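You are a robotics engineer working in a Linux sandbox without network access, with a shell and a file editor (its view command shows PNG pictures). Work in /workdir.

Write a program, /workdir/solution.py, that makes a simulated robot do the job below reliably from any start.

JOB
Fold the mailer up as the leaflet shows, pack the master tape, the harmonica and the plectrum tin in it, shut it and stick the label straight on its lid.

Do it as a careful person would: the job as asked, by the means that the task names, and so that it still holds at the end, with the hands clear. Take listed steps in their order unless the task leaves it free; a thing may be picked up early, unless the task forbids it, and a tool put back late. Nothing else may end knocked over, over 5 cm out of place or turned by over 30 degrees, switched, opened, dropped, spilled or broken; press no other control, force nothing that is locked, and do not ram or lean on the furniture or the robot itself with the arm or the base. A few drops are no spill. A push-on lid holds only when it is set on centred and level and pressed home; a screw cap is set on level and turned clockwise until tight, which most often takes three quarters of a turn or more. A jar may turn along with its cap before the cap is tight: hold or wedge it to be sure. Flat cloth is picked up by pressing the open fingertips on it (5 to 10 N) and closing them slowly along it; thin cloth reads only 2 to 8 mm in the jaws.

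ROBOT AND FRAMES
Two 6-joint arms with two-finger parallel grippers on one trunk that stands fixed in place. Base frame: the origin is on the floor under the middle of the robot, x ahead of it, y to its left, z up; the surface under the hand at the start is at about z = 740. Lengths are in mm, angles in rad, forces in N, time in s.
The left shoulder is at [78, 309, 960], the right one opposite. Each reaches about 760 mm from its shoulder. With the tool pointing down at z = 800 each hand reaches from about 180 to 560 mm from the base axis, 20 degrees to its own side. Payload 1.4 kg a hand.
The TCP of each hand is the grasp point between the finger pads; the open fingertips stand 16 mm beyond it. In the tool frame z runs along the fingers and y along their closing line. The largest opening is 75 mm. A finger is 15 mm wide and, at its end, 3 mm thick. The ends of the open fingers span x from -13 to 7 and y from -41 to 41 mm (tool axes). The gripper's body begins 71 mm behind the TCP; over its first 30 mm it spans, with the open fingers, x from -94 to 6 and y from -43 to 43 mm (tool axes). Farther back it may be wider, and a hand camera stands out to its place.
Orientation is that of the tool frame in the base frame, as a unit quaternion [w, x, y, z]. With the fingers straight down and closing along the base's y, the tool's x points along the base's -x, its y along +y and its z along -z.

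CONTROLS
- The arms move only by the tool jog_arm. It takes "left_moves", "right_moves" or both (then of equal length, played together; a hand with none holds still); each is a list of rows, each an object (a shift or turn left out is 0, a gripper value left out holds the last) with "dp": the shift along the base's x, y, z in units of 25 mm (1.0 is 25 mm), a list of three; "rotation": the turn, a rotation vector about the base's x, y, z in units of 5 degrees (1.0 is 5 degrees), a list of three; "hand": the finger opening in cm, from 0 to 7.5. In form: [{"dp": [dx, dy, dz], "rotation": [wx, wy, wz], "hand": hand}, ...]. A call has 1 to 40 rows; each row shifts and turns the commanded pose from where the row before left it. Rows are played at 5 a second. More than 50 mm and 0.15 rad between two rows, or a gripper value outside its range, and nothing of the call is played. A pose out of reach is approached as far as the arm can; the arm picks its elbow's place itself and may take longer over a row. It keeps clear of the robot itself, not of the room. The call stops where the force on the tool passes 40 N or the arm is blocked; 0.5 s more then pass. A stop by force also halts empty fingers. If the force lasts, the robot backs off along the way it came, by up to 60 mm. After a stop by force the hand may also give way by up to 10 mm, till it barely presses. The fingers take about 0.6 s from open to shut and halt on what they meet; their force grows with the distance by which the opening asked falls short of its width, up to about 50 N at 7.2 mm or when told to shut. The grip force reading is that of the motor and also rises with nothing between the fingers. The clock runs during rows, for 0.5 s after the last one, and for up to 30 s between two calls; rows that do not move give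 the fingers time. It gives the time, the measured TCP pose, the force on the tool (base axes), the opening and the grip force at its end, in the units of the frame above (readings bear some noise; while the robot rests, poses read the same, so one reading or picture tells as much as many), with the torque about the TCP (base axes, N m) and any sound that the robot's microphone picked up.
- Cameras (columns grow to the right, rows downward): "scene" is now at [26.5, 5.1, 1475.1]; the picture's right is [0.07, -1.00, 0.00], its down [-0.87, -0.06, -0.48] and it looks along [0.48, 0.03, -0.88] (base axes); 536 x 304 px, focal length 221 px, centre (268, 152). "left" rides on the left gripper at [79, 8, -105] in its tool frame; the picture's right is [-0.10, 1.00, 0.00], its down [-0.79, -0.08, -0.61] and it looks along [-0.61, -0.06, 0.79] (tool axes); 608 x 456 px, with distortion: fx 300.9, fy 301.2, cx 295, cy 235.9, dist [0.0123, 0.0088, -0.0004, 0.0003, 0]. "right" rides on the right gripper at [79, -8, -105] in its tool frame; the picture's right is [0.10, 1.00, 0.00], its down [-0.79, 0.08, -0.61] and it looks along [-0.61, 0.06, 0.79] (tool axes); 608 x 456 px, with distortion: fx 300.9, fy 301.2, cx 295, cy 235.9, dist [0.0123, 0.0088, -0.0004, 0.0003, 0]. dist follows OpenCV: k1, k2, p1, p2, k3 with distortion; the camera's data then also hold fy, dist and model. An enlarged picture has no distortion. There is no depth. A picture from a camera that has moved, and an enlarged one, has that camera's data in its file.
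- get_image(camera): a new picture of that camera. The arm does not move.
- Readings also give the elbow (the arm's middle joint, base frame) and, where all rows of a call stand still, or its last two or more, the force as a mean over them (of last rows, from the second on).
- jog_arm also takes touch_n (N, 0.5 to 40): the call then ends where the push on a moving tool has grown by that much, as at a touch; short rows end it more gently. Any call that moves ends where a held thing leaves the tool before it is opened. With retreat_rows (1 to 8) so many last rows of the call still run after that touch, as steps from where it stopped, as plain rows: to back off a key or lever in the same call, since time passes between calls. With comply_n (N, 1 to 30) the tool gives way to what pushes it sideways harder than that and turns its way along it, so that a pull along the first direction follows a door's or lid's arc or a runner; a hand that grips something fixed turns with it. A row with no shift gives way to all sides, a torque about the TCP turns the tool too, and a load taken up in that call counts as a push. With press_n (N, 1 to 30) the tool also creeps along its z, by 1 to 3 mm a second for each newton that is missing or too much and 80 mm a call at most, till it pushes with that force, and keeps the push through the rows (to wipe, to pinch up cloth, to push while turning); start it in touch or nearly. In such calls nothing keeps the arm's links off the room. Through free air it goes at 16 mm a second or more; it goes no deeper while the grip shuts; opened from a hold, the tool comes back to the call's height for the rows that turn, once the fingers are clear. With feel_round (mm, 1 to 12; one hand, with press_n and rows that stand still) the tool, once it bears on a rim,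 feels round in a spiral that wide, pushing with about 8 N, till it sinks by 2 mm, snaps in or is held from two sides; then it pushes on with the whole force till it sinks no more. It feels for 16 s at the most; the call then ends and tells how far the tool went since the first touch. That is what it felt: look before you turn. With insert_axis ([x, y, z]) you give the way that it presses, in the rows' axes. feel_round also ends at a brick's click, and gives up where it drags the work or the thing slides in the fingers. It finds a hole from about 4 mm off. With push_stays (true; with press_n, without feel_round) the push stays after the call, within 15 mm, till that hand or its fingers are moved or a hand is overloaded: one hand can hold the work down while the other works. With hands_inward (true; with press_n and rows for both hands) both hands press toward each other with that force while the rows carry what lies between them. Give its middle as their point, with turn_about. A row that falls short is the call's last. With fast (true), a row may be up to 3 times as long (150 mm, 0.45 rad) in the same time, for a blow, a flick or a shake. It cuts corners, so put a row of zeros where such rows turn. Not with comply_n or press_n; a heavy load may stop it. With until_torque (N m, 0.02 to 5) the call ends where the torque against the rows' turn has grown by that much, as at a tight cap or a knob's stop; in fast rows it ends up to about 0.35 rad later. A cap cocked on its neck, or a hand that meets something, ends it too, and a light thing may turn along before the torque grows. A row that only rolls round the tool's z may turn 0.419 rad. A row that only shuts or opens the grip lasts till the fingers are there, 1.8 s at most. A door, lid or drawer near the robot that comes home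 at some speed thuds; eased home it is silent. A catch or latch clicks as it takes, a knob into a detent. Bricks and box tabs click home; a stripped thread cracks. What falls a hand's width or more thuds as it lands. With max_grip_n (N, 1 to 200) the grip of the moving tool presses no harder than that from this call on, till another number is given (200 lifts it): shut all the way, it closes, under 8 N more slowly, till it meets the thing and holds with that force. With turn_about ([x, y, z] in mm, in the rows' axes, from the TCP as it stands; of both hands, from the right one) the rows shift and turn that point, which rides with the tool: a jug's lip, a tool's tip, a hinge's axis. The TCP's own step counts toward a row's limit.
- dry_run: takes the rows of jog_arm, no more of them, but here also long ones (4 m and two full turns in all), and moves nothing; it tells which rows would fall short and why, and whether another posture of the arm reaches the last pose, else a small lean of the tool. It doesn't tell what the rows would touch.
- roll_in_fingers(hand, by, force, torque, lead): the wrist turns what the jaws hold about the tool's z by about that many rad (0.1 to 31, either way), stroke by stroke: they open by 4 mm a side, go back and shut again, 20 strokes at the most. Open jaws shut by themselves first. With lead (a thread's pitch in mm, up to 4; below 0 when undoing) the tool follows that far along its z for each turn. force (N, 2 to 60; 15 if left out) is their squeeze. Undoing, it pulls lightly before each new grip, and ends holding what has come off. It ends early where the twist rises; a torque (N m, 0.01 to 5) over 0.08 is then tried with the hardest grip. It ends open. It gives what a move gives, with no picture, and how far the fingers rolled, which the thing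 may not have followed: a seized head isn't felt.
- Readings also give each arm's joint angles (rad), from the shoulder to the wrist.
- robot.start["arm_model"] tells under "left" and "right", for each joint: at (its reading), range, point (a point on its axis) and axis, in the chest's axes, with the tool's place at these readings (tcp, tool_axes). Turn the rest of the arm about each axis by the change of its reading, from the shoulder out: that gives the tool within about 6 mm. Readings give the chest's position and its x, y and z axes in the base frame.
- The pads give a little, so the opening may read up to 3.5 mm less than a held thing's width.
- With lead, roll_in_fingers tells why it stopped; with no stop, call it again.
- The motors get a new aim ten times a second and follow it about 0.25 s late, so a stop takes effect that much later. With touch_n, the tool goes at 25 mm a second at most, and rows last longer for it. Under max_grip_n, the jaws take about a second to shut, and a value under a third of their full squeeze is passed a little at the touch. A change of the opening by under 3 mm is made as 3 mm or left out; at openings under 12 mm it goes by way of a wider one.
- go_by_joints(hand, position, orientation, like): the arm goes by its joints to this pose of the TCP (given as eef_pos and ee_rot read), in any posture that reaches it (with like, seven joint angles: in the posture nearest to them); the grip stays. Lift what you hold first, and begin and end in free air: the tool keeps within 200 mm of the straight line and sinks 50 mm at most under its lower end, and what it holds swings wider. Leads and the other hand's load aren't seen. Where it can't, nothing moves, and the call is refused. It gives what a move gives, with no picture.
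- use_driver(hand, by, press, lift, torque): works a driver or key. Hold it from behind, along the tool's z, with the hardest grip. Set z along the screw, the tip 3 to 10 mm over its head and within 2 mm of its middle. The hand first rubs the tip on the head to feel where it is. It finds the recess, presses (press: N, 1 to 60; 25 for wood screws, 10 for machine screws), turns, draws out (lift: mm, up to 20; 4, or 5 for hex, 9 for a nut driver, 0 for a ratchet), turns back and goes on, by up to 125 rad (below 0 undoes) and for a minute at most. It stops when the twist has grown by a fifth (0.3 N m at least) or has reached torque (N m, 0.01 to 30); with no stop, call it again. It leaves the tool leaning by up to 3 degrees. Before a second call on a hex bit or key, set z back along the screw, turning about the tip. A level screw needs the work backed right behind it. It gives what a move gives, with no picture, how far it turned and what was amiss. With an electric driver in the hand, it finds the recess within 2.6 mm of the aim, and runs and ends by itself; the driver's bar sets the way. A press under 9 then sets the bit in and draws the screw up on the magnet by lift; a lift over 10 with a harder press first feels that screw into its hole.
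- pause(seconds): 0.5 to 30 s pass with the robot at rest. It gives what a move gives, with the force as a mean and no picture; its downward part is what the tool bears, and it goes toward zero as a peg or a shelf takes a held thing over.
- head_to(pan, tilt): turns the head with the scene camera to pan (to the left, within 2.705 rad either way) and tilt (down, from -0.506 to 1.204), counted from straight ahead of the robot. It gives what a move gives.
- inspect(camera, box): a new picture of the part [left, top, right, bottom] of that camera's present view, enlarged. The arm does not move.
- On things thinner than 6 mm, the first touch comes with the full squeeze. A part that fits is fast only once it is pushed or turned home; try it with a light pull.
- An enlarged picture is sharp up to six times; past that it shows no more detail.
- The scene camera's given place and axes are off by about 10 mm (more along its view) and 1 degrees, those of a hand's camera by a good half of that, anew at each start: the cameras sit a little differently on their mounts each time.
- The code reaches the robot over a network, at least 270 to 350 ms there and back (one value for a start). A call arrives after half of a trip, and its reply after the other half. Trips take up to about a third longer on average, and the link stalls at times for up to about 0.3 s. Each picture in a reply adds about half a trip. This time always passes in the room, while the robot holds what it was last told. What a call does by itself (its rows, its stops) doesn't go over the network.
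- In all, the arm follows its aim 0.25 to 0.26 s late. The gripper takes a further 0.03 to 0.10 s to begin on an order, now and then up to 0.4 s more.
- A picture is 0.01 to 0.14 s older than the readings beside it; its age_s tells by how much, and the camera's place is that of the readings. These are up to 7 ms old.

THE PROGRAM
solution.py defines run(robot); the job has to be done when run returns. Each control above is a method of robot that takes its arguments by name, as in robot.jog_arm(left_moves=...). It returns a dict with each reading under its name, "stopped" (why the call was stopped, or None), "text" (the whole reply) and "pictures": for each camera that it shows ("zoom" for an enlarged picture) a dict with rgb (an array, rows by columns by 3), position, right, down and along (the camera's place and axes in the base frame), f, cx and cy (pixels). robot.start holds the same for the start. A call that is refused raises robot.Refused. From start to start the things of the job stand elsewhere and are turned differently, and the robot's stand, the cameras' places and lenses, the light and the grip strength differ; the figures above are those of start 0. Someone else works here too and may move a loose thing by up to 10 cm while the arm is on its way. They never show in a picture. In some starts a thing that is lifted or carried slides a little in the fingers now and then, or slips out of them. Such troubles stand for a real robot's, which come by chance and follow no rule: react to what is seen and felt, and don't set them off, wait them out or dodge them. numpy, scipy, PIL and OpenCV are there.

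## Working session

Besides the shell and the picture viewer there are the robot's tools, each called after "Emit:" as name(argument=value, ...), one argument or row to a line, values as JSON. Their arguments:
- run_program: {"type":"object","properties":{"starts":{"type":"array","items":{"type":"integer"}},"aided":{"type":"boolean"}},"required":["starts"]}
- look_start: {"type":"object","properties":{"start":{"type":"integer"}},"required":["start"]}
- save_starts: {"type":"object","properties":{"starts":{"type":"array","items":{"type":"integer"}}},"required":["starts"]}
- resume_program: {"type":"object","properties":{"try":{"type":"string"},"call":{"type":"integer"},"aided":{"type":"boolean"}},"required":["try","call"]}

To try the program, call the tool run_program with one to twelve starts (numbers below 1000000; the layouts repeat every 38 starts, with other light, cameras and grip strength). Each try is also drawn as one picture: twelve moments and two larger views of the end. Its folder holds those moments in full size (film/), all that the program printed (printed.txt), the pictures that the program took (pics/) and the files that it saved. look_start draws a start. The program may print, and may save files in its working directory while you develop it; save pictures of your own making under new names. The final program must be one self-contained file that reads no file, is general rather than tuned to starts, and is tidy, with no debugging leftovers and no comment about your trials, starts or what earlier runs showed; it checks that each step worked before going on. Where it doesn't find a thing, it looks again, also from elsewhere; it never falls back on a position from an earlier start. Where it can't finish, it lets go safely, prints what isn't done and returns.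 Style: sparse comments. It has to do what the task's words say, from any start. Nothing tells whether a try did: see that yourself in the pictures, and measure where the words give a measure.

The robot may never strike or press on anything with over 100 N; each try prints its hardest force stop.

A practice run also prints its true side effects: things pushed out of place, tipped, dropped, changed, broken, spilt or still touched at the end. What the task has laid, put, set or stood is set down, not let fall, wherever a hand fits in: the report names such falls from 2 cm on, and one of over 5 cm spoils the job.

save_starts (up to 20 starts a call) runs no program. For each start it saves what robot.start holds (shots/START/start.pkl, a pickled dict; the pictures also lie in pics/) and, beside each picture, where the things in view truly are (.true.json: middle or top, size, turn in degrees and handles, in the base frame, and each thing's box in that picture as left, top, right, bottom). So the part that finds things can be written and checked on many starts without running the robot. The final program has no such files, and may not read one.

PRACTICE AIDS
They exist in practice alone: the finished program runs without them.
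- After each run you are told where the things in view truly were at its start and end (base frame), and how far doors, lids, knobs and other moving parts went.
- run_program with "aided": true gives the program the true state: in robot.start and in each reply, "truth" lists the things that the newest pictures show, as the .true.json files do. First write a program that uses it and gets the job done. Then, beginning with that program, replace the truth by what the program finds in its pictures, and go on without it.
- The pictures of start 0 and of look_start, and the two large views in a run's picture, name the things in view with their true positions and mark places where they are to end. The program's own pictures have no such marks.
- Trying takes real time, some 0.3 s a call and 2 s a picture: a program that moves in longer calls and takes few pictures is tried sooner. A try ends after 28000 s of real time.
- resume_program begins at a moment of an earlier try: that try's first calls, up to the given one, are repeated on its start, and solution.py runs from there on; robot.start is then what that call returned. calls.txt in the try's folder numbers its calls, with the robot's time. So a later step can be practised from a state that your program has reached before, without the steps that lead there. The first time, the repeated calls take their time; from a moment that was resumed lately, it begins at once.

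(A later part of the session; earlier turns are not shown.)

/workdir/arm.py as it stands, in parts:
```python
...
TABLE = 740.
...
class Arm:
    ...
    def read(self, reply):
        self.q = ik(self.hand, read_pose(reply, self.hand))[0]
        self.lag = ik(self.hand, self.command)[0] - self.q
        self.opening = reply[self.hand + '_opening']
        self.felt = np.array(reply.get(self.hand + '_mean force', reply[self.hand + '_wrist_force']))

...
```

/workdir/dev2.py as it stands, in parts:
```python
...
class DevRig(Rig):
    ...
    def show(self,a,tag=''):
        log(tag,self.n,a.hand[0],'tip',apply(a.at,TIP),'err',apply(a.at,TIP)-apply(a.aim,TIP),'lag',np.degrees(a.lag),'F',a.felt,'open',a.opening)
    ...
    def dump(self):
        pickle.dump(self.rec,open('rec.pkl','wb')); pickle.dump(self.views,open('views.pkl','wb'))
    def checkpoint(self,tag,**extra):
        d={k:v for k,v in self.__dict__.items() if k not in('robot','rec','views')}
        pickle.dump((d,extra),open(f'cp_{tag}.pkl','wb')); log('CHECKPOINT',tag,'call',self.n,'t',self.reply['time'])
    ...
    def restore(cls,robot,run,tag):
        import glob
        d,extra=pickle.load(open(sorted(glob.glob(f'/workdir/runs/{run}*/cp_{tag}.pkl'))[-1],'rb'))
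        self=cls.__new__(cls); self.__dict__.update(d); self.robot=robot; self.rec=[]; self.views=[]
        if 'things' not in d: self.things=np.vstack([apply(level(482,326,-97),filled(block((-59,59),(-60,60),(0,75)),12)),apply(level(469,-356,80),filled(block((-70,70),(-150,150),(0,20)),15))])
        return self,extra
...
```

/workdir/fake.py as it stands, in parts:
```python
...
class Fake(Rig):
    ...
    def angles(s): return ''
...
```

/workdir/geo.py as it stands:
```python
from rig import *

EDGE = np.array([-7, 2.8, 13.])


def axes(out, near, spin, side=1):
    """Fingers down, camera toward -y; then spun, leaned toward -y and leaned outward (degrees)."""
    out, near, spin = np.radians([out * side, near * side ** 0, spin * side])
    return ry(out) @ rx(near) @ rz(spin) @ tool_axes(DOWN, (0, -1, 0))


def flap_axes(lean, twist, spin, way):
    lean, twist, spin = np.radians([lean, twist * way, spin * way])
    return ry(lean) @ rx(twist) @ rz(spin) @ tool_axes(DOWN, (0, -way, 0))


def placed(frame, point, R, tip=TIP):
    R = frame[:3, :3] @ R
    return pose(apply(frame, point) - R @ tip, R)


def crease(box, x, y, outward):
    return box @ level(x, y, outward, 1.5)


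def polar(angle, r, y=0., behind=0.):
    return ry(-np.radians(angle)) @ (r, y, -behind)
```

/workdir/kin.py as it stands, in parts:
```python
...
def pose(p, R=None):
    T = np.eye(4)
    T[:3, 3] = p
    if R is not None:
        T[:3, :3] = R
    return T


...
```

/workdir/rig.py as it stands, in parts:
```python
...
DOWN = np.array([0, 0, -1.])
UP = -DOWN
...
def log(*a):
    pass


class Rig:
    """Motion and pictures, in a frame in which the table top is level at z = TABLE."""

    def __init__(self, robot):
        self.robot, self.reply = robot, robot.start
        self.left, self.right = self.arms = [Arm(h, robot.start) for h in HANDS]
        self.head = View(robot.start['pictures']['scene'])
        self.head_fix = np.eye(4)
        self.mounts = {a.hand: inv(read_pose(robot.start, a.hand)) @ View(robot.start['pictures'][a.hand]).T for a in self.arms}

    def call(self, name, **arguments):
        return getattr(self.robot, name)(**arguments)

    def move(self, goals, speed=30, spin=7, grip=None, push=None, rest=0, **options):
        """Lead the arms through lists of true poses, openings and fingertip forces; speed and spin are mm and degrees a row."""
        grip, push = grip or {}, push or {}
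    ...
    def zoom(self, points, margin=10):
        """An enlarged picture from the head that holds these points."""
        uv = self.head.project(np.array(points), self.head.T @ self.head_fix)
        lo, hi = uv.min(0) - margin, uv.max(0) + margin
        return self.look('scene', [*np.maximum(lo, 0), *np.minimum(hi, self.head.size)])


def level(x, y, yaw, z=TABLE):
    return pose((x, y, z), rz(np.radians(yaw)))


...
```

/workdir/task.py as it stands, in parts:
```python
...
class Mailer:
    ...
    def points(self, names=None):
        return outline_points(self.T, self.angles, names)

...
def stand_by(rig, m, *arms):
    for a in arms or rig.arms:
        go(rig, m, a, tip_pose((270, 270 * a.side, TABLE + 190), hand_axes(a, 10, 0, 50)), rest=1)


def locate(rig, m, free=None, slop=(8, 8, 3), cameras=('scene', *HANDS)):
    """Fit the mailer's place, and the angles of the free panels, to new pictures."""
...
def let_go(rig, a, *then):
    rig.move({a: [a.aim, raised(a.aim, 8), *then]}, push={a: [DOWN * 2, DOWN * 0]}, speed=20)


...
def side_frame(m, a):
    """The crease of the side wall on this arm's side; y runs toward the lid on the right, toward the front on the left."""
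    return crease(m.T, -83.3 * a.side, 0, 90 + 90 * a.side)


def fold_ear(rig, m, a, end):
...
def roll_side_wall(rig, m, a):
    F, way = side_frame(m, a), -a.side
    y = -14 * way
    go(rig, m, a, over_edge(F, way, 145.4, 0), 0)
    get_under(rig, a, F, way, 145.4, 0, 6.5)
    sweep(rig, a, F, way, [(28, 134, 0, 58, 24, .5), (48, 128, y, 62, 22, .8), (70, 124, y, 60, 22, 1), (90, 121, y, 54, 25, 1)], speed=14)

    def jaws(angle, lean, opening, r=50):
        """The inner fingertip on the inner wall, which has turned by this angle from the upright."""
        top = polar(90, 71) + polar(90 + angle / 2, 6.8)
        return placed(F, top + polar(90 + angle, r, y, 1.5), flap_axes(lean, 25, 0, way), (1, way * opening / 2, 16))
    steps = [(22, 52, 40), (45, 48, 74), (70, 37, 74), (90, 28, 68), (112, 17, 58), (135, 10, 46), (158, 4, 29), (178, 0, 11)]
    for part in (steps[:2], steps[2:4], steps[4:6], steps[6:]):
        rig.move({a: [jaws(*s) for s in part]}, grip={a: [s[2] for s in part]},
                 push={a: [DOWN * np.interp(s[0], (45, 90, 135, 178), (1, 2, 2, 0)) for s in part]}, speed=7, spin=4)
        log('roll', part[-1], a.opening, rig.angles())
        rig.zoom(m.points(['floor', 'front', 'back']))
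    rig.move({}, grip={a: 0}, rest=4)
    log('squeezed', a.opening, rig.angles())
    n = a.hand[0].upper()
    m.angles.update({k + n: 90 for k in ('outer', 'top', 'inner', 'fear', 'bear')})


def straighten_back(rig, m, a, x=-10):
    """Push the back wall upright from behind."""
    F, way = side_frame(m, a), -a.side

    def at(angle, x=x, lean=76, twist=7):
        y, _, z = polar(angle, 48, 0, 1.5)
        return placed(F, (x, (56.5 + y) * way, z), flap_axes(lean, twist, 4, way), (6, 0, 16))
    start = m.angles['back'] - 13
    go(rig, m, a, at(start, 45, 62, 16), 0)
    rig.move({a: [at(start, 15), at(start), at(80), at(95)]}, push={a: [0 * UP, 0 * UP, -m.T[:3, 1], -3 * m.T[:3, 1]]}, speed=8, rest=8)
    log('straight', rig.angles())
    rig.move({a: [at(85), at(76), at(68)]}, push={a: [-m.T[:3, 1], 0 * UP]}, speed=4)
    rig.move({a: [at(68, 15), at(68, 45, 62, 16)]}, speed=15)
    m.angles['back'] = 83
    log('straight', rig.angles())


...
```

```bash
cd /workdir; cat fake.py check.py opt.py t3.py t4.py layouts.py mont.py recs.py
```

```text
"""Run production moves offline and report clearances."""
from check import *
import task, arm
from scipy.spatial.distance import cdist
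class FArm:
    def __init__(s,h): s.hand,s.side=h,SIDE[h]; s.push=np.zeros(3); s.opening=s.grip=0; s.aim=task.tip_pose((270,270*s.side,930),task.hand_axes(s,10,0,50))
    at=property(lambda s:s.aim)
    yielding=Arm.yielding
    def margin(s,T): return ik(s.hand,T)[1]
class Fake(Rig):
    def __init__(s,m,skip=()): s.left,s.right=s.arms=[FArm(h) for h in HANDS]; s.m=m; s.skip=skip; s.states=[]; s.n=0; s.things=np.zeros((0,3))
    def angles(s): return ''
    def settle(s,*a,**k): pass
    def move(s,goals,speed=30,spin=7,grip=None,push=None,rest=0,**o):
        import inspect
        grip,push=grip or {},push or {}
        goals={a:[g] if isinstance(g,np.ndarray) else list(g) for a,g in goals.items()}
        for a in(*grip,*push): goals.setdefault(a,[a.aim])
        for a in grip:
            if not np.ndim(grip[a]): a.opening=a.grip=grip[a]
        W={}
        def worst(k,v,info=''):
            if v<W.get(k,(1e9,))[0]: W[k]=(v,info)
        for i in range(max(map(len,goals.values()))):
            A={a:a.aim for a in goals}; O={a:a.opening for a in goals}
            for t in(.34,.67,1):
                for a,g in goals.items():
                    a.aim=between(A[a],g[min(i,len(g)-1)],t); F=np.reshape(push.get(a,a.push),(-1,3)); a.push=F[min(i,len(F)-1)]
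                    if np.ndim(grip.get(a,0)): a.opening=a.grip=O[a]+t*(grip[a][i]-O[a])
                B=[arm_balls(a.hand,a.aim,a.opening) for a in s.arms]
                d=ball_gap(B[0][0],B[1][0])
                if d<W.get('hands',(35,))[0]:
                    P,Q=B[0][0][::3],B[1][0][::3]; D=cdist(P[:,:3],Q[:,:3])-P[:,3:]-Q[:,3]; u,v=np.unravel_index(D.argmin(),D.shape)
                    W['hands']=(d,f'wp{i} L{apply(inv(s.left.aim),P[u,:3]).round()} R{apply(inv(s.right.aim),Q[v,:3]).round()}')
                for a,(b,mg,n) in zip(s.arms,B):
                    if a not in goals: continue
                    q=ik(a.hand,a.aim)[0]; u=q+a.yielding(q,a.push); mm=np.minimum(u-Q_LOW,Q_HIGH-u)
                    if min(mg,mm.min())<.1: worst(a.hand[0]+'joint',np.degrees(min(mg,mm.min())),f'wp{i} j{mm.argmin()}')
                    c=apply(chain(a.hand,u)[2],np.vstack(hand_parts(a.opening))); body=np.maximum(c[:,0]-150,c[:,2]-855).min()
                    if body<20: worst(a.hand[0]+'body',body,f'wp{i}')
                    loc=apply(inv(a.aim),b[:,:3])[:,2]; tb=(b[loc<-45,2]-b[loc<-45,3]).min()-740
                    if tb<25: worst(a.hand[0]+'table',tb,f'wp{i}')
                    for k,v in panel_gaps(b[loc<-6],s.m.T,s.m.angles).items():
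                        if v<8 and k not in s.skip and panel_poses(s.m.angles)[k][2,2]<.99: worst(a.hand[0]+k,v,f'wp{i}')
        s.n+=1; s.states.append((s.m.T,dict(s.m.angles),{a.hand:(a.aim,a.opening) for a in s.arms}))
        f=[x for x in inspect.stack()[1:5] if x.function not in('swing','travel','go')][0]
        if W: print(s.n-1,f.function,f.lineno,'; '.join(f'{k} {v:.0f} {i}' for k,(v,i) in W.items()))
    def draw(s,*ks): cv2.imwrite('view/a.png',np.vstack([render(*s.states[k]) for k in ks]))
task.log=lambda *a:None
import rig as _r; _r.log=print
"""Offline clearance checks for motion design."""
from dev2 import *
from scipy.spatial import cKDTree, ConvexHull
from functools import lru_cache
def surface(p,step=5):
    h=ConvexHull(p); out=[]
    for t in h.simplices:
        a,b,c=p[t]; n=int(max(np.linalg.norm(a-b),np.linalg.norm(a-c),np.linalg.norm(b-c))/step)+1
        out+=[a+(b-a)*i/n+(c-a)*j/n for i in range(n+1) for j in range(n+1-i)]
    out=np.array(out); _,i=np.unique(np.round(out/(step*.6)),axis=0,return_index=True)
    return np.vstack([out[i],p])
@lru_cache(None)
def hand_cloud(o): return np.vstack([surface(p) for p in hand_parts(o)])
def capsule(a,b,r):
    n=int(np.linalg.norm(b-a)/10)+2
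    return np.c_[np.linspace(a,b,n),[r]*n]
def arm_balls(hand,T,opening):
    q,m=ik(hand,T); P,_,_=chain(hand,q); c=apply(T,hand_cloud(int(opening)))
    wrist=apply(T,(-44,0,-140))
    return np.vstack([np.c_[c,np.zeros(len(c))],capsule(P[1],P[2],45),capsule(P[2],P[3],42),capsule(P[3],P[4],38),capsule(P[4],wrist,33)]),m,len(c)
def ball_gap(A,B):
    best=1e9
    for r in np.unique(B[:,3]):
        d,_=cKDTree(B[B[:,3]==r,:3]).query(A[:,:3]); best=min(best,(d-r-A[:,3]).min())
    return best
SD={}
for n,(_,_,_,o) in PANELS.items():
    im=np.zeros((1200,1200),np.uint8); cv2.fillPoly(im,[np.round((np.array(o)+600)).astype(np.int32)],1)
    SD[n]=cv2.distanceTransform(1-im,cv2.DIST_L2,5)
def panel_gaps(balls,box,angles):
    out={}
    for n,P in panel_poses(angles).items():
        p=apply(inv(box@P),balls[:,:3]); i=np.clip(np.round(p[:,:2]+600).astype(int),0,1199)
        out[n]=(np.hypot(SD[n][i[:,1],i[:,0]],p[:,2])-1.5-balls[:,3]).min()
    return out
def report(box,angles,poses,tag='',tipzone=22,near=15):
    """poses: {hand:(T,opening)}"""
    s=tag; B={}
    for h,(T,o) in poses.items():
        b,m,n=arm_balls(h,T,o); B[h]=b
        far=np.r_[apply(inv(T),b[:n,:3])[:,2]<16-tipzone,np.ones(len(b)-n,bool)]
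        g=panel_gaps(b[far],box,angles)
        q=ik(h,T)[0]; j=np.argmin(np.minimum(q-Q_LOW,Q_HIGH-q))
        body=b[apply(inv(T),b[:,:3])[:,2]<-45]
        s+=f' | {h[0]} m{np.degrees(m):.0f}(j{j}) tab{(body[:,2]-body[:,3]).min()-740:.0f} '+' '.join(f'{k}:{v:.0f}' for k,v in g.items() if v<near and (angles.get(k,0) or k[1:4]=='ear' or k[:3] in('lid','win','tuc','inn')))
    if len(B)==2: s+=f' | hands {ball_gap(B["left"],B["right"]):.0f}'
    return s
def render(box,angles,poses,k=1.):
    ims=[]
    for V in (np.array([[1,0,0],[0,-1,0],[0,0,1.]]),np.array([[1,0,0],[0,0,-1],[0,-1,0.]]),np.array([[0,1,0],[0,0,-1],[1,0,0.]])):
        im=np.full((420,520,3),255,np.uint8); items=[]
        c=np.array([260,250 if V[2,2] else 380])
        for n,P in panel_poses(angles).items():
            items.append((apply(P,[(x,y,0) for x,y in PANELS[n][3]])@V.T,(150,150,0),False))
        for h,(T,o) in poses.items():
            for p in hand_parts(o): items.append((apply(inv(box)@T,p)@V.T,(0,0,200) if h=='right' else (200,0,0),True))
            P=apply(inv(box),chain(h,ik(h,T)[0])[0])@V.T
            cv2.polylines(im,[(P[:,:2]*k+c).astype(np.int32)],False,(170,170,170),3)
        for p,col,hull in items:
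            uv=(p[:,:2]*k+c).astype(np.int32)
            cv2.polylines(im,[cv2.convexHull(uv) if hull else uv],True,col,1,cv2.LINE_AA)
        ims.append(im)
    return np.hstack(ims)
from fake import *
from task import *
import itertools
def clear(m,hand,T,opening=0,skip=(),other=None,tipzone=14,table=22):
    b,mg,n=arm_balls(hand,T,opening); loc=apply(inv(T),b[:,:3])[:,2]
    g={k:v for k,v in panel_gaps(b[loc<16-tipzone],m.T,m.angles).items() if k not in skip and panel_poses(m.angles)[k][2,2]<.99}
    g['table']=(b[loc<-30,2]-b[loc<-30,3]).min()-740-table+10; g['joint']=np.degrees(mg)*2
    c=b[:n,:3]; g['body']=np.maximum(c[:,0]-150,c[:,2]-855).min()
    if other is not None: g['hands']=ball_gap(b,other)-20
    return g
def best(m,hand,f,grid,top=4,**k):
    out=[]
    for p in itertools.product(*grid):
        g=clear(m,hand,f(*p),**k); v=np.array(list(g.values())); out.append((-5*np.log(np.exp(-v/5).sum()),p,g))
    out.sort(key=lambda x:-x[0])
    for s,p,g in out[:top]: print(p,{k:round(v) for k,v in g.items() if v<18})
from fake import *
from task import *
m=Mailer(level(405,45,180)); g=Fake(m); L,R=g.arms; g.zoom=lambda *a:0
g.things=apply(level(482,326,-97),filled(block((-59,59),(-60,60),(0,75)),12))
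m.angles=dict(back=81)
fold_front_wall(g,m)
from opt import *
m=Mailer(level(425,0,-90)); m.angles=dict(back=70,front=78,fearR=88,bearR=88)
g=Fake(m); L,R=g.arms; a=R
F, way = side_frame(m, a), -a.side
for wall,angle,x,r in ((70,56,-12,48),(70,56,40,48),(92,93,-12,48)):
    m.angles['back']=wall; print(wall,angle,x)
    y,_,z=polar(angle,r,0,1.5)
    best(m,'right',lambda l,t,s:placed(F,(x,(56.5+y)*way,z),flap_axes(l,t,s,way),(6,0,16)),[(55,62,70,78),(-8,0,8,16),(-15,0,15,30,50)],top=4,tipzone=20)
from dev2 import *
import json,glob
def layout(s):
    t={}
    for f in sorted(glob.glob(f'/workdir/shots/{s}/pics/*.true.json')):
        for x in json.load(open(f))['things']: t.setdefault(x['name'],x)
    return t
def rect(t):
    a,b=t['size'][0]/2,t['size'][1]/2
    return apply(level(*t['centre'][:2],t['yaw']),[(a,b,0),(-a,b,0),(-a,-b,0),(a,-b,0)])
if __name__=='__main__':
    tiles=[]
    for s in range(38):
        t=layout(s); st=pickle.load(open(f'shots/{s}/start.pkl','rb')); v=View(st['pictures']['scene'])
        k=5.5; Y,X=np.meshgrid(700-k*np.arange(236),1000-k*np.arange(180))
        uv=v.project(np.stack([X,Y,0*X+740],-1)).astype('f4')
        im=cv2.remap(v.rgb,uv[...,0],uv[...,1],cv2.INTER_LINEAR)
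        px=lambda p:np.round(np.c_[(700-p[:,1])/k,(1000-p[:,0])/k]).astype(np.int32)
        for n in('label feeder','purple post tray'):
            if n in t: cv2.polylines(im,[px(rect(t[n]))],True,(255,255,0))
        for n,P in panel_poses({}).items():
            cv2.polylines(im,[px(apply(level(390,0,-90)@P,[(x,y,0) for x,y in PANELS[n][3]]))],True,(255,0,0))
        cv2.putText(im,f"{s} {t['mailer']['yaw']:.0f}" if 'mailer' in t else str(s),(2,14),0,.5,(255,255,255),1)
        tiles.append(im)
    tiles+=[tiles[0]*0]*2
    cv2.imwrite('view/a.png',np.vstack([np.hstack(tiles[i:i+8]) for i in range(0,40,8)])[...,::-1])
import sys,pickle
from PIL import Image, ImageDraw
def montage(ims,cols,w,out,labels=None):
    h=max(int(w*i.height/i.width) for i in ims)
    M=Image.new('RGB',(cols*w,h*((len(ims)+cols-1)//cols)))
    for k,i in enumerate(ims):
        j=i.resize((w,int(w*i.height/i.width)),Image.LANCZOS)
        if labels: ImageDraw.Draw(j).text((3,3),str(labels[k]),fill='yellow')
        M.paste(j,((k%cols)*w,(k//cols)*h))
    M.save(out)
if __name__=='__main__':
    import glob
    d=sorted(glob.glob(f'runs/{sys.argv[1]}*'))[-1]
    fs=sorted(f for f in glob.glob(d+'/pics/*.png') if '/000_' not in f)
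    cols=int(sys.argv[2]); w=int(sys.argv[3])
    if len(sys.argv)>4:
        sel=eval(f'list(range({len(fs)}))[{sys.argv[4]}]') if ':' in sys.argv[4] else [int(x) for x in sys.argv[4].split(',')]
    else: sel=list(range(len(fs)))
    montage([Image.open(fs[i]) for i in sel],cols,w,'view/a.png',[f'{i} '+fs[i].split('/')[-1][:-4] for i in sel]); print(d,len(fs))
from dev2 import *
import sys,glob
d=sorted(glob.glob(f'runs/{sys.argv[1]}*'))[-1]
lo,hi=(int(sys.argv[2]),int(sys.argv[3])) if len(sys.argv)>3 else (0,9999)
for r in pickle.load(open(d+'/rec.pkl','rb')):
    if lo<=r['n']<=hi: print(r['n'],round(r['t']),*[f"{h} tip{apply(a['at'],TIP)-(0,0,740)} err{apply(a['at'],TIP)-apply(a['aim'],TIP)} F{a['felt']}".replace('  ',' ').replace('[ ','[') for h,a in zip('LR',r['arms'])])
```

```bash
cd /workdir; ls runs/038*; cat runs/038*/log.txt | grep -v ^travel; python3 mont.py 038 2 600; cat runs/037*/log.txt | grep -v ^travel | tail -40
```

```text
calls.txt
film
film.png
log.txt
pics
printed.txt
rec.pkl
solution.py
views.pkl
51.76
 179 r tip [444.9 -79.6 761.1] err [-4.   3.6 -5.7] lag [ 0.4 -0.8  1.1 -0.8  2.6 -0.4] F [1.3 2.1 0.1] open 24.8
back=83.1 front=84.6 bearL=-0.8 fearL=-0.6 bearR=89.4 fearR=89.4 innerR=96.6 outerR=89.2 topR=72.0
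8.4 back=83.0 front=84.6 bearL=-0.8 fearL=-0.6 bearR=89.5 fearR=89.5 innerR=111.4 outerR=90.0 topR=68.6
9.1 back=83.0 front=84.6 bearL=-0.8 fearL=-0.6 bearR=89.6 fearR=89.6 innerR=111.4 outerR=90.0 topR=68.6
 182 r tip [445.3 -82.4 759.8] err [-3.6  0.8  1. ] lag [ 0.2  3.5  2.   2.7 -0.4  0.3] F [-1.3  0.  10.9] open 9.1
9.1 back=83.0 front=84.6 bearL=-0.8 fearL=-0.6 bearR=89.6 fearR=89.6 innerR=110.5 outerR=90.0 topR=69.5
  TEXT 183 heard: click, click
 183 r tip [444.4 -81.5 751.9] err [-4.5  1.7 -0.9] lag [-0.6  4.5  2.9  5.4 -1.2  0.3] F [-2.4  1.  16.3] open 9.4
9.4 back=86.3 front=87.3 bearL=-0.8 fearL=-0.6 bearR=89.5 fearR=89.5 innerR=99.4 outerR=89.7 topR=80.9
 184 r tip [441.7 -81.9 749.3] err [-7.2  1.2 -0.4] lag [-0.7  6.3  3.8  8.1 -2.   0.6] F [-2.6  1.1 22.3] open 9.4
9.4 back=86.5 front=87.6 bearL=-0.8 fearL=-0.6 bearR=89.5 fearR=89.5 innerR=99.1 outerR=89.7 topR=81.2
 185 r tip [437.  -83.8 741.9] err [-11.8  -0.6  -7.9] lag [-0.8  7.4  4.4 11.7 -3.5  0.3] F [-2.9  0.7 24.9] open 9.4
9.4 back=86.5 front=87.9 bearL=-0.8 fearL=-0.6 bearR=89.5 fearR=89.5 innerR=94.3 outerR=89.7 topR=86.0
STOPPED 186 stopped in row 4 (right hand): the arm was blocked; the commanded pose is now the measured one
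runs/038_start21 2
rocked wingL=0.2 tuck=-1.2
held back=65.7 front=17.4 bearL=-0.9 lid=-0.2 bearR=-0.9 outerR=0.6
  TIGHT 121 hands 29 joint margins [33.1 65.8]
sweep (141, 56, -22, 55, 0, 10) back=65.8 front=142.1 bearL=-0.9 fearL=-14.5 lid=-0.2 bearR=-0.9 fearR=-14.5
sweep (60, 130, -22, 25, 0, 0) back=65.8 front=84.6 bearL=-0.8 fearL=-0.7 lid=-0.2 bearR=-0.8 fearR=-0.7
locate [408.2  48. ] 178.82 {'back': 80, 'lid': -3, 'front': 86} moved [-0.   2.5 -0.3] sd [1.7 1.5 0.2 2.7 3.9 0.8] 519 1118
front=84.6 lid=-0.2 fearR=-0.7 tuck=-1.2
pinch 2.4 back=66.1 front=86.7 fearL=-0.7 lid=-0.2 bearR=-0.8 fearR=-0.7
locate [430.6  -2.9] -91.08 {'back': 70, 'lid': -2, 'front': 86} moved [ 2.9  5.6 -1.1] sd [1.3 1.4 0.2 1.1 1.8 4.9] 744 1287
CHECKPOINT turned call 141 t 334.6
back=67.9 front=84.6 bearL=-0.8 fearL=-0.7 wingL=0.2 lid=-0.2 fearR=-0.7
ear back=67.9 front=74.9 bearL=-0.8 fearL=-0.7 bearR=-0.8 fearR=154.1
ear back=67.9 front=74.9 bearL=-0.8 fearL=-0.7 bearR=-0.8 fearR=89.0
ear back=55.6 front=74.9 bearL=-0.8 fearL=-0.7 bearR=151.3 fearR=89.0
ear back=60.3 front=74.9 bearL=-0.8 fearL=-0.7 bearR=87.1 fearR=89.0
CHECKPOINT ears call 152 t 376.7
straight back=90.6 front=74.9 bearL=-0.8 fearL=-0.7 bearR=87.1
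straight back=81.8 front=74.9 bearL=-0.8 fearL=-0.7 lid=-1.5 bearR=87.1
  TIGHT 158 hands 26 joint margins [55.4 46.3]
sweep (94, 55, 58, 26, 15, 2.5) back=81.7 front=92.4 bearL=-0.8 fearL=-0.7 wingL=0.2 lid=-1.5 bearR=87.1 fearR=89.0
sweep (65, 90, 58, 30, 15, 0) back=81.7 front=84.9 bearL=-0.8 fearL=-0.7 wingL=0.2 lid=-1.4 bearR=87.1 fearR=89.0
back=81.7 front=84.9 bearL=-0.8 fearL=-0.7 wingL=0.2 lid=-1.4 bearR=87.1 fearR=89.0
CHECKPOINT straight call 159 t 402.8
under -4.68 3.0 back=81.7 front=84.8 bearL=-0.8 fearL=-0.7 innerR=5.3 outerR=1.0 topR=5.5
sweep (90, 121, -14, 54, 25, 1) back=81.6 front=84.8 bearL=-0.8 fearL=-0.6 fearR=89.0 innerR=6.5 outerR=1.8 topR=7.2
roll (45, 48, 74) 73.8 back=81.6 front=84.8 bearL=-0.8 fearL=-0.6 bearR=92.0 fearR=93.5 innerR=13.4 outerR=90.6 topR=28.7
roll (90, 28, 68) 66.8 back=81.9 front=84.7 bearL=-0.8 fearL=-0.6 bearR=90.9 fearR=89.5 innerR=15.0 outerR=89.7 topR=74.8
roll (135, 10, 46) 45.8 back=82.9 front=84.7 bearL=-0.8 fearL=-0.6 bearR=89.2 fearR=89.3 innerR=54.8 outerR=88.4 topR=84.7
roll (178, 0, 11) 16.1 back=83.2 front=84.7 bearL=-0.8 fearL=-0.6 bearR=92.3 fearR=93.0 innerR=95.0 outerR=90.6 topR=75.0
squeezed 8.8 back=83.2 front=84.7 bearL=-0.8 fearL=-0.6 bearR=89.6 fearR=89.6 innerR=111.0 outerR=90.0 topR=69.0
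back=83.1 front=84.7 bearL=-0.8 fearL=-0.6 bearR=89.4 fearR=89.4 innerR=98.9 outerR=89.2 topR=70.6
CHECKPOINT side call 177 t 439.0
```

View /workdir/view/a.png

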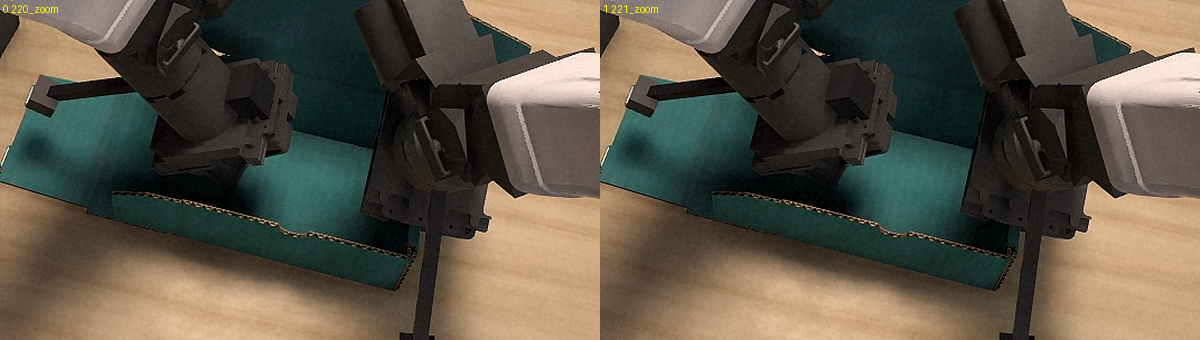

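```bash
cd /workdir; python3 - <<'E'
import pickle,glob
r=pickle.load(open(glob.glob('runs/038*/rec.pkl')[0],'rb'))
x=[a for a in r if a['n']==183][0]['reply']
print(x.keys()); print(x['text'][:1500])
E
python3 layouts.py
```

```text
dict_keys(['stopped', 'text', 'time', 'left_eef_pos', 'left_ee_rot', 'left_wrist_force', 'left_mean force', 'left_ft_torque', 'left_opening', 'left_grip_force', 'left_joint angles', 'left_elbow', 'right_eef_pos', 'right_ee_rot', 'right_wrist_force', 'right_mean force', 'right_ft_torque', 'right_opening', 'right_grip_force', 'right_joint angles', 'right_elbow', "right joints allow a turn about the tool's z of", 'chest position', 'chest axes', 'head pan, tilt', 'heard'])
time: 449.8
left_eef_pos: [407.7, 57.0, 758.7]
left_ee_rot: [0.228, 0.667, 0.673, -0.225]
left_wrist_force: [-0.7, 1.8, 24.1]
left_mean force: [-0.07, 1.16, 24.38]
left_ft_torque: [-0.05, 0.04, 0.01]
left_opening: 0.0
left_grip_force: 40.1
left_joint angles: [0.473, 0.681, 0.0, 1.915, 0.208, 1.005, -0.99]
left_elbow: [226.1, 215.0, 1165.1]
right_eef_pos: [422.9, -69.3, 776.1]
right_ee_rot: [0.366, 0.029, 0.93, 0.018]
right_wrist_force: [-2.0, 1.2, 17.3]
right_mean force: [-2.36, 1.04, 16.3]
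right_ft_torque: [-0.09, 0.41, -0.06]
right_opening: 9.4
right_grip_force: 5.6
right_joint angles: [0.675, 0.557, 0.0, 2.15, -0.199, 2.0, 0.593]
right_elbow: [183.9, -199.9, 1184.0]
right joints allow a turn about the tool's z of: [1.396, -2.793]
chest position: [-0.4, -0.1, 960.0]
chest axes: [[1.0, 0.0, 0.0006], [0.0, 1.0, 0.0], [-0.0006, 0.0, 1.0]]
head pan, tilt: [0.244, 0.885]
heard: click, click
```

View /workdir/view/a.png

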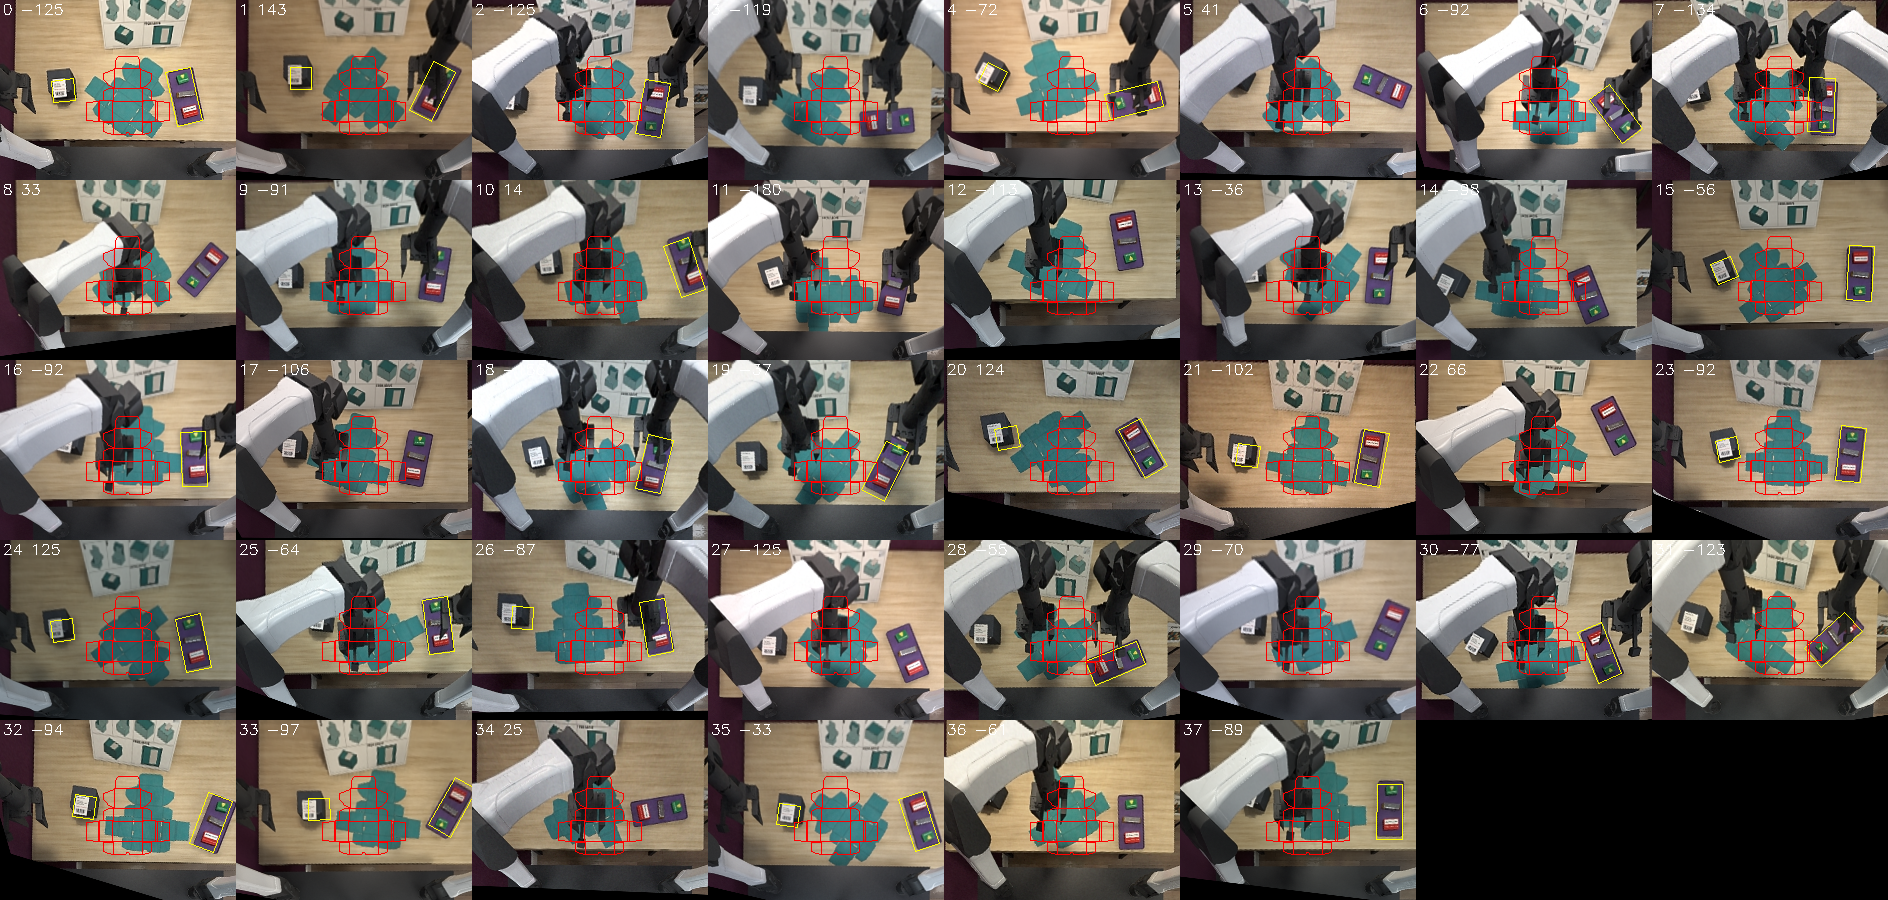

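```bash
cd /workdir; python3 - <<'E'
import re
s=open('rig.py').read()
s=s.replace("""    def call(self, name, **arguments):
        return getattr(self.robot, name)(**arguments)
""","""    def call(self, name, **arguments):
        reply = getattr(self.robot, name)(**arguments)
        self.clicks += str(reply.get('heard')).count('click')
        return reply
""").replace("""    \"\"\"Motion and pictures, in a frame in which the table top is level at z = TABLE.\"\"\"
""","""    \"\"\"Motion and pictures, in a frame in which the table top is level at z = TABLE.\"\"\"
    clicks = 0
""")
open('rig.py','w').write(s)
s=open('task.py').read()
a=s.index("    for part in (steps[:2]"); b=s.index("def straighten_back")
s=s[:a]+'''    rig.move({a: [jaws(*s) for s in steps]}, grip={a: [s[2] for s in steps]},
             push={a: [DOWN * np.interp(s[0], (45, 90, 135, 178), (1, 2, 2, 0)) for s in steps]}, speed=7, spin=4)
    rig.move({}, grip={a: 0}, rest=4)
    log('squeezed', a.opening, rig.angles())
    m.angles.update({k + a.hand[0].upper(): 90 for k in ('outer', 'top', 'inner', 'fear', 'bear')})


def astride(m, a, z):
    """The jaws over this arm's side wall, leaning so that the gripper's rail lies along its top."""
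    return placed(side_frame(m, a), (-3.4, -16 * a.side, z), flap_axes(0, 41, 0, -a.side), (6, 0, 16))


def latch_side_wall(rig, m, a):
    before = rig.clicks
    rig.move({}, grip={a: 25}, rest=2)
    rig.move({a: astride(m, a, 22)}, speed=8, rest=1)
    rig.move({}, grip={a: 0}, rest=4)
    rig.move({}, grip={a: 0}, rest=2, max_grip_n=6)
    rig.move({a: [astride(m, a, z) for z in (14, 8, 5)]}, push={a: [DOWN * f for f in (6, 10, 15)]}, speed=5, rest=2)
    log('latch', a.opening, rig.clicks - before, rig.angles())
    rig.move({a: astride(m, a, 8)}, push={a: DOWN * 10}, grip={a: 0}, rest=3, max_grip_n=200)
    m.angles.update(front=87, back=87)


def shift_by_wall(rig, m, a, goal):
    rig.move({a: astride(m, a, 10)}, push={a: 0 * UP})
    m.T = goal
    rig.move({a: astride(m, a, 10)}, speed=12, spin=4)
    rig.move({a: astride(m, a, 8)}, push={a: DOWN * 12}, rest=1)


'''+s[b:]
open('task.py','w').write(s)
E
cat > t3.py <<'E'
from fake import *
from task import *
import sys
y=float(sys.argv[1])
m=Mailer(level(425,y,-90)); g=Fake(m); L,R=g.arms; g.zoom=lambda *a:0; g.clicks=0
m.angles=dict(back=87,front=87,**{k+'R':90 for k in ('outer','top','inner','fear','bear')})
R.aim=astride(m,R,8); R.opening=9
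task.get_under=lambda rig,a,F,way,reach,y,sq: rig.move({a:[placed(F,(reach+10,y,16),flap_axes(9,-10,7,way),EDGE*(1,way,1)),placed(F,(reach,y,0),flap_axes(9,-10,7,way),EDGE*(1,way,1)),placed(F,(reach,y,15),flap_axes(9,25,2,way),EDGE*(1,way,1)),placed(F,(reach-4,y,32),flap_axes(42,25,2,way),EDGE*(1,way,1))]})
fold_ear(g,m,L,-1); fold_ear(g,m,L,1); roll_side_wall(g,m,L); latch_side_wall(g,m,L)
E
python3 t3.py -100; python3 t3.py 0
```

```text
travel left (0, 1) 2 567 [50, 39]
1 fold_ear 199 lfearL 5 wp1
2 fold_ear 201 lfearL -1 wp2; lbearL 3 wp6; lwingL 5 wp6
3 fold_ear 203 lbearL 4 wp0; lwingL 6 wp0
travel left (0, 0, 22, 1) 26 257 [29, 35]
5 fold_ear 199 lbearL 2 wp1
6 fold_ear 201 lbearL -1 wp6; lwingL 5 wp6; lback 5 wp6; lfearL 6 wp6
7 fold_ear 203 lbearL -1 wp0; lwingL 7 wp0
travel left (0, 0, 12, 1) 28 502 [31, 50]
11 roll_side_wall 226 lfearL -1 wp7; lbearL 4 wp7
12 roll_side_wall 228 lfearL -1 wp0; lbearL 4 wp0
13 latch_side_wall 240 louterL 6 wp0; ltopL 7 wp0
14 latch_side_wall 241 louterL 7 wp0; ltopL 7 wp0; linnerL 8 wp0
15 latch_side_wall 242 louterL -1 wp0; ltopL -1 wp0; linnerL -1 wp0; lfearL -1 wp0; lbearL -1 wp0
16 latch_side_wall 243 louterL -1 wp0; ltopL -1 wp0; linnerL -1 wp0; lfearL -1 wp0; lbearL -1 wp0
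17 latch_side_wall 244 louterL -1 wp0; ltopL -1 wp0; linnerL -1 wp0; lfearL -1 wp1; lbearL -1 wp1
18 latch_side_wall 246 louterL -1 wp0; ltopL -1 wp0; linnerL -1 wp0; lfearL -1 wp0; lbearL -1 wp0
travel left (0, 1) 2 479 [50, 39]
1 fold_ear 199 lfearL 5 wp1
2 fold_ear 201 lfearL -1 wp2; lbearL 3 wp6; lwingL 5 wp6
3 fold_ear 203 lbearL 4 wp0; lwingL 6 wp0
travel left (0, 0, 6, 1) 27 263 [29, 35]
5 fold_ear 199 lbearL 2 wp1
6 fold_ear 201 lbearL -1 wp6; lwingL 5 wp6; lback 5 wp6; lfearL 6 wp6
7 fold_ear 203 lbearL -1 wp0; lwingL 7 wp0
travel left (0, 0, 12, 1) 28 432 [31, 50]
11 roll_side_wall 226 lfearL -1 wp7; lbearL 4 wp7
12 roll_side_wall 228 lfearL -1 wp0; lbearL 4 wp0
13 latch_side_wall 240 louterL 6 wp0; ltopL 7 wp0
14 latch_side_wall 241 louterL 7 wp0; ltopL 7 wp0; linnerL 8 wp0
15 latch_side_wall 242 louterL -1 wp0; ltopL -1 wp0; linnerL -1 wp0; lfearL -1 wp0; lbearL -1 wp0
16 latch_side_wall 243 louterL -1 wp0; ltopL -1 wp0; linnerL -1 wp0; lfearL -1 wp0; lbearL -1 wp0
17 latch_side_wall 244 louterL -1 wp0; ltopL -1 wp0; linnerL -1 wp0; lfearL -1 wp0; lbearL -1 wp0
18 latch_side_wall 246 louterL -1 wp0; ltopL -1 wp0; linnerL -1 wp0; lfearL -1 wp0; lbearL -1 wp0
```

```bash
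cd /workdir; cat > solution.py <<'E'
import sys
sys.path.insert(0,'/workdir')
from dev2 import *
import task
from task import *
task.log=log
def run(robot):
    g,e=DevRig.restore(robot,'037','side'); L,R=g.arms; m=e['m']
    try:
        latch_side_wall(g,m,R)
        let_go(g,L,pose(m.T[:3,:3]@(-20,-5,60))@L.aim)
        stand_by(g,m,L)
        shift_by_wall(g,m,R,pose((0,-90,0))@m.T); g.show(R); log(g.angles())
        log(locate(g,m,cameras=('scene',)), g.truth['mailer'])
        g.checkpoint('right',m=m)
        fold_ear(g,m,L,-1); fold_ear(g,m,L,1)
        g.zoom(m.points())
        g.checkpoint('earsL',m=m)
        roll_side_wall(g,m,L); g.zoom(m.points())
        latch_side_wall(g,m,L); g.zoom(m.points())
        g.checkpoint('left',m=m)
    finally: g.dump()
E
```

```text
(no output)
```

Emit:
resume_program(
  try="037_start21",
  call=177,
  aided=true,
)

```text
start 21: the program ran to its end; ended at 534 s after 38 calls; force stops 0; side effects: post box right side is still touched; post box right inner is still touched; post box left side is still touched; post box left inner is still touched; post box right roll is still touched; post box left roll is still touched; picture: runs/039_start21/film.png
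truly, at the start (base frame, mm): mailer middle [402.0, -11.0, 741.0], turned -102.0 degrees; master tape middle [550.0, -368.0, 752.0], turned 83.0 degrees; mailer inside top [406.0, -12.0, 743.0], turned -102.0 degrees; harmonica middle [455.0, -352.0, 753.0], turned 76.0 degrees; plectrum tin middle [369.0, -336.0, 752.0], turned 86.0 degrees; label middle [439.0, 334.0, 815.0], turned -97.0 degrees; label feeder middle [476.0, 329.0, 777.0], turned -97.0 degrees; mailer left inner wall middle [443.0, 181.0, 741.0], turned to 0.0 degrees (shut 90.0, open 0.0); purple post tray middle [463.0, -353.0, 746.0], turned 80.0 degrees; mailer left wall top middle [435.0, 144.0, 741.0], turned to 0.0 degrees (shut 90.0, open 0.0); mailer left front ear middle [335.0, 111.0, 741.0], turned to -0.0 degrees (shut 90.0, open 0.0); mailer left outer wall middle [427.0, 106.0, 741.0], turned to -0.0 degrees (shut 90.0, open 0.0); mailer right inner wall middle [362.0, -203.0, 741.0], turned to 0.0 degrees (shut 90.0, open 0.0); mailer front wall middle [313.0, 8.0, 741.0], turned to 0.0 degrees (shut 90.0, open 0.0); mailer left back ear middle [513.0, 74.0, 741.0], turned to 0.0 degrees (shut 90.0, open 0.0)
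truly, at the end (base frame, mm): mailer middle [430.0, -93.0, 741.0], turned -93.0 degrees; master tape middle [551.0, -372.0, 752.0], turned 85.0 degrees; mailer inside top [434.0, -94.0, 743.0], turned -93.0 degrees; harmonica middle [456.0, -358.0, 753.0], turned 78.0 degrees; plectrum tin middle [370.0, -345.0, 752.0], turned 88.0 degrees; mailer right outer wall middle [425.0, -177.0, 777.0], turned to 89.9 degrees (shut 90.0, open 0.0); mailer right inner wall middle [426.0, -170.0, 778.0], turned to 97.1 degrees (shut 90.0, open 0.0); mailer left outer wall middle [434.0, -10.0, 777.0], turned to 90.0 degrees (shut 90.0, open 0.0); mailer right back ear middle [458.0, -175.0, 776.0], turned to 89.5 degrees (shut 90.0, open 0.0); mailer left front ear middle [402.0, -12.0, 776.0], turned to 89.6 degrees (shut 90.0, open 0.0); mailer left back ear middle [466.0, -15.0, 776.0], turned to 89.6 degrees (shut 90.0, open 0.0); mailer right front ear middle [394.0, -172.0, 776.0], turned to 89.5 degrees (shut 90.0, open 0.0); mailer right wall top middle [426.0, -173.0, 813.0], turned to 83.3 degrees (shut 90.0, open 0.0); mailer back wall middle [487.0, -96.0, 777.0], turned to 88.7 degrees (shut 90.0, open 0.0); mailer front wall middle [373.0, -90.0, 777.0], turned to 88.7 degrees (shut 90.0, open 0.0); mailer right lid wing middle [485.0, -195.0, 867.0], turned to 0.0 degrees (shut 90.0, open 0.0)
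truly, parts that move: mailer left inner wall turns from 90 (shut) to 0 (open) degrees: 0 at the start, 0 to 109.2 on the way, 91.2 at the end; mailer left wall top turns from 90 (shut) to 0 (open) degrees: 0 at the start, 0 to 95.8 on the way, 89.2 at the end; mailer left front ear turns from 90 (shut) to 0 (open) degrees: -0 at the start, -0.6 to 162.6 on the way, 89.6 at the end; mailer left outer wall turns from 90 (shut) to 0 (open) degrees: -0 at the start, -0 to 90.1 on the way, 90 at the end; mailer right inner wall turns from 90 (shut) to 0 (open) degrees: 0 at the start, 0 to 112.4 on the way, 97.1 at the end; mailer front wall turns from 90 (shut) to 0 (open) degrees: 0 at the start, 0 to 88.7 on the way, 88.7 at the end; mailer left back ear turns from 90 (shut) to 0 (open) degrees: 0 at the start, -0.8 to 163 on the way, 89.6 at the end; mailer right front ear turns from 90 (shut) to 0 (open) degrees: 89.4 at the start, 89.4 to 89.9 on the way, 89.5 at the end
```

```bash
cd /workdir; grep -v ^travel $(ls -d runs/* | tail -1)/log.txt; python3 mont.py 039 2 600
```

```text
  TEXT 182 heard: click, click
latch 9.4 2 back=86.4 front=87.8 bearL=-0.8 fearL=-0.6 bearR=89.6 fearR=89.6 innerR=98.0 outerR=89.9 topR=82.3
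 188 r tip [ 446.7 -172.4  751. ] err [-2.1  0.8 -1.8] lag [ 0.1  4.4  3.8  7.2 -0.8 -0.7] F [ 1.   0.2 18.2] open 8.4
back=86.9 front=87.9 bearL=-0.7 fearL=-0.6 lid=-1.2 bearR=89.6 fearR=89.6 innerR=97.9 outerR=90.0 topR=82.5
locate [432.7 -93.5] -91.8 {} moved [ 0.6  2.1 -0.7] sd [1.7 1.8 0.3] 236 405
0.58 {'name': 'mailer', 'centre': [427.0, -91.0, 742.0], 'size': [166.0, 113.0, 3.0], 'yaw': -92.0, 'tilt': 0, 'foot_top_z': [740.0, 743.0], 'n': 189}
CHECKPOINT right call 189 t 462.9
ear back=87.1 front=88.0 bearL=-0.7 fearL=162.6 bearR=89.6 fearR=89.6 innerR=97.9 outerR=90.0 topR=82.5
ear back=87.1 front=88.0 bearL=-0.7 fearL=94.1 bearR=89.6 fearR=89.6 innerR=97.8 outerR=90.0 topR=82.6
ear back=87.3 front=88.0 bearL=163.0 fearL=94.1 bearR=89.6 fearR=89.6 innerR=97.7 outerR=90.0 topR=82.7
ear back=87.3 front=88.0 bearL=93.6 fearL=94.1 bearR=89.6 fearR=89.6 innerR=97.7 outerR=90.0 topR=82.7
CHECKPOINT earsL call 198 t 494.8
under -3.46 2.57 back=87.4 front=88.1 innerL=3.3 outerL=1.7 topL=3.5 bearR=89.6 fearR=89.6 innerR=97.6 outerR=90.0 topR=82.8
sweep (90, 121, 14, 54, 25, 1) back=87.5 front=88.1 fearL=94.1 innerL=6.2 wingL=0.2 outerL=86.2 topL=6.9 bearR=89.7 fearR=89.7 innerR=97.5 outerR=90.1 topR=82.9
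squeezed 20.3 front=88.1 bearL=89.9 fearL=89.9 innerL=68.2 outerL=89.3 topL=94.9 bearR=89.6 fearR=89.6 innerR=97.4 outerR=90.1 topR=83.1
  TEXT 213 heard: click, click
latch 9.4 2 back=88.6 front=87.2 bearL=89.5 fearL=89.5 innerL=92.2 outerL=89.8 topL=88.2 bearR=89.5 fearR=89.5 innerR=97.2 outerR=89.8 topR=83.3
CHECKPOINT left call 215 t 533.6
runs/039_start21 5
```

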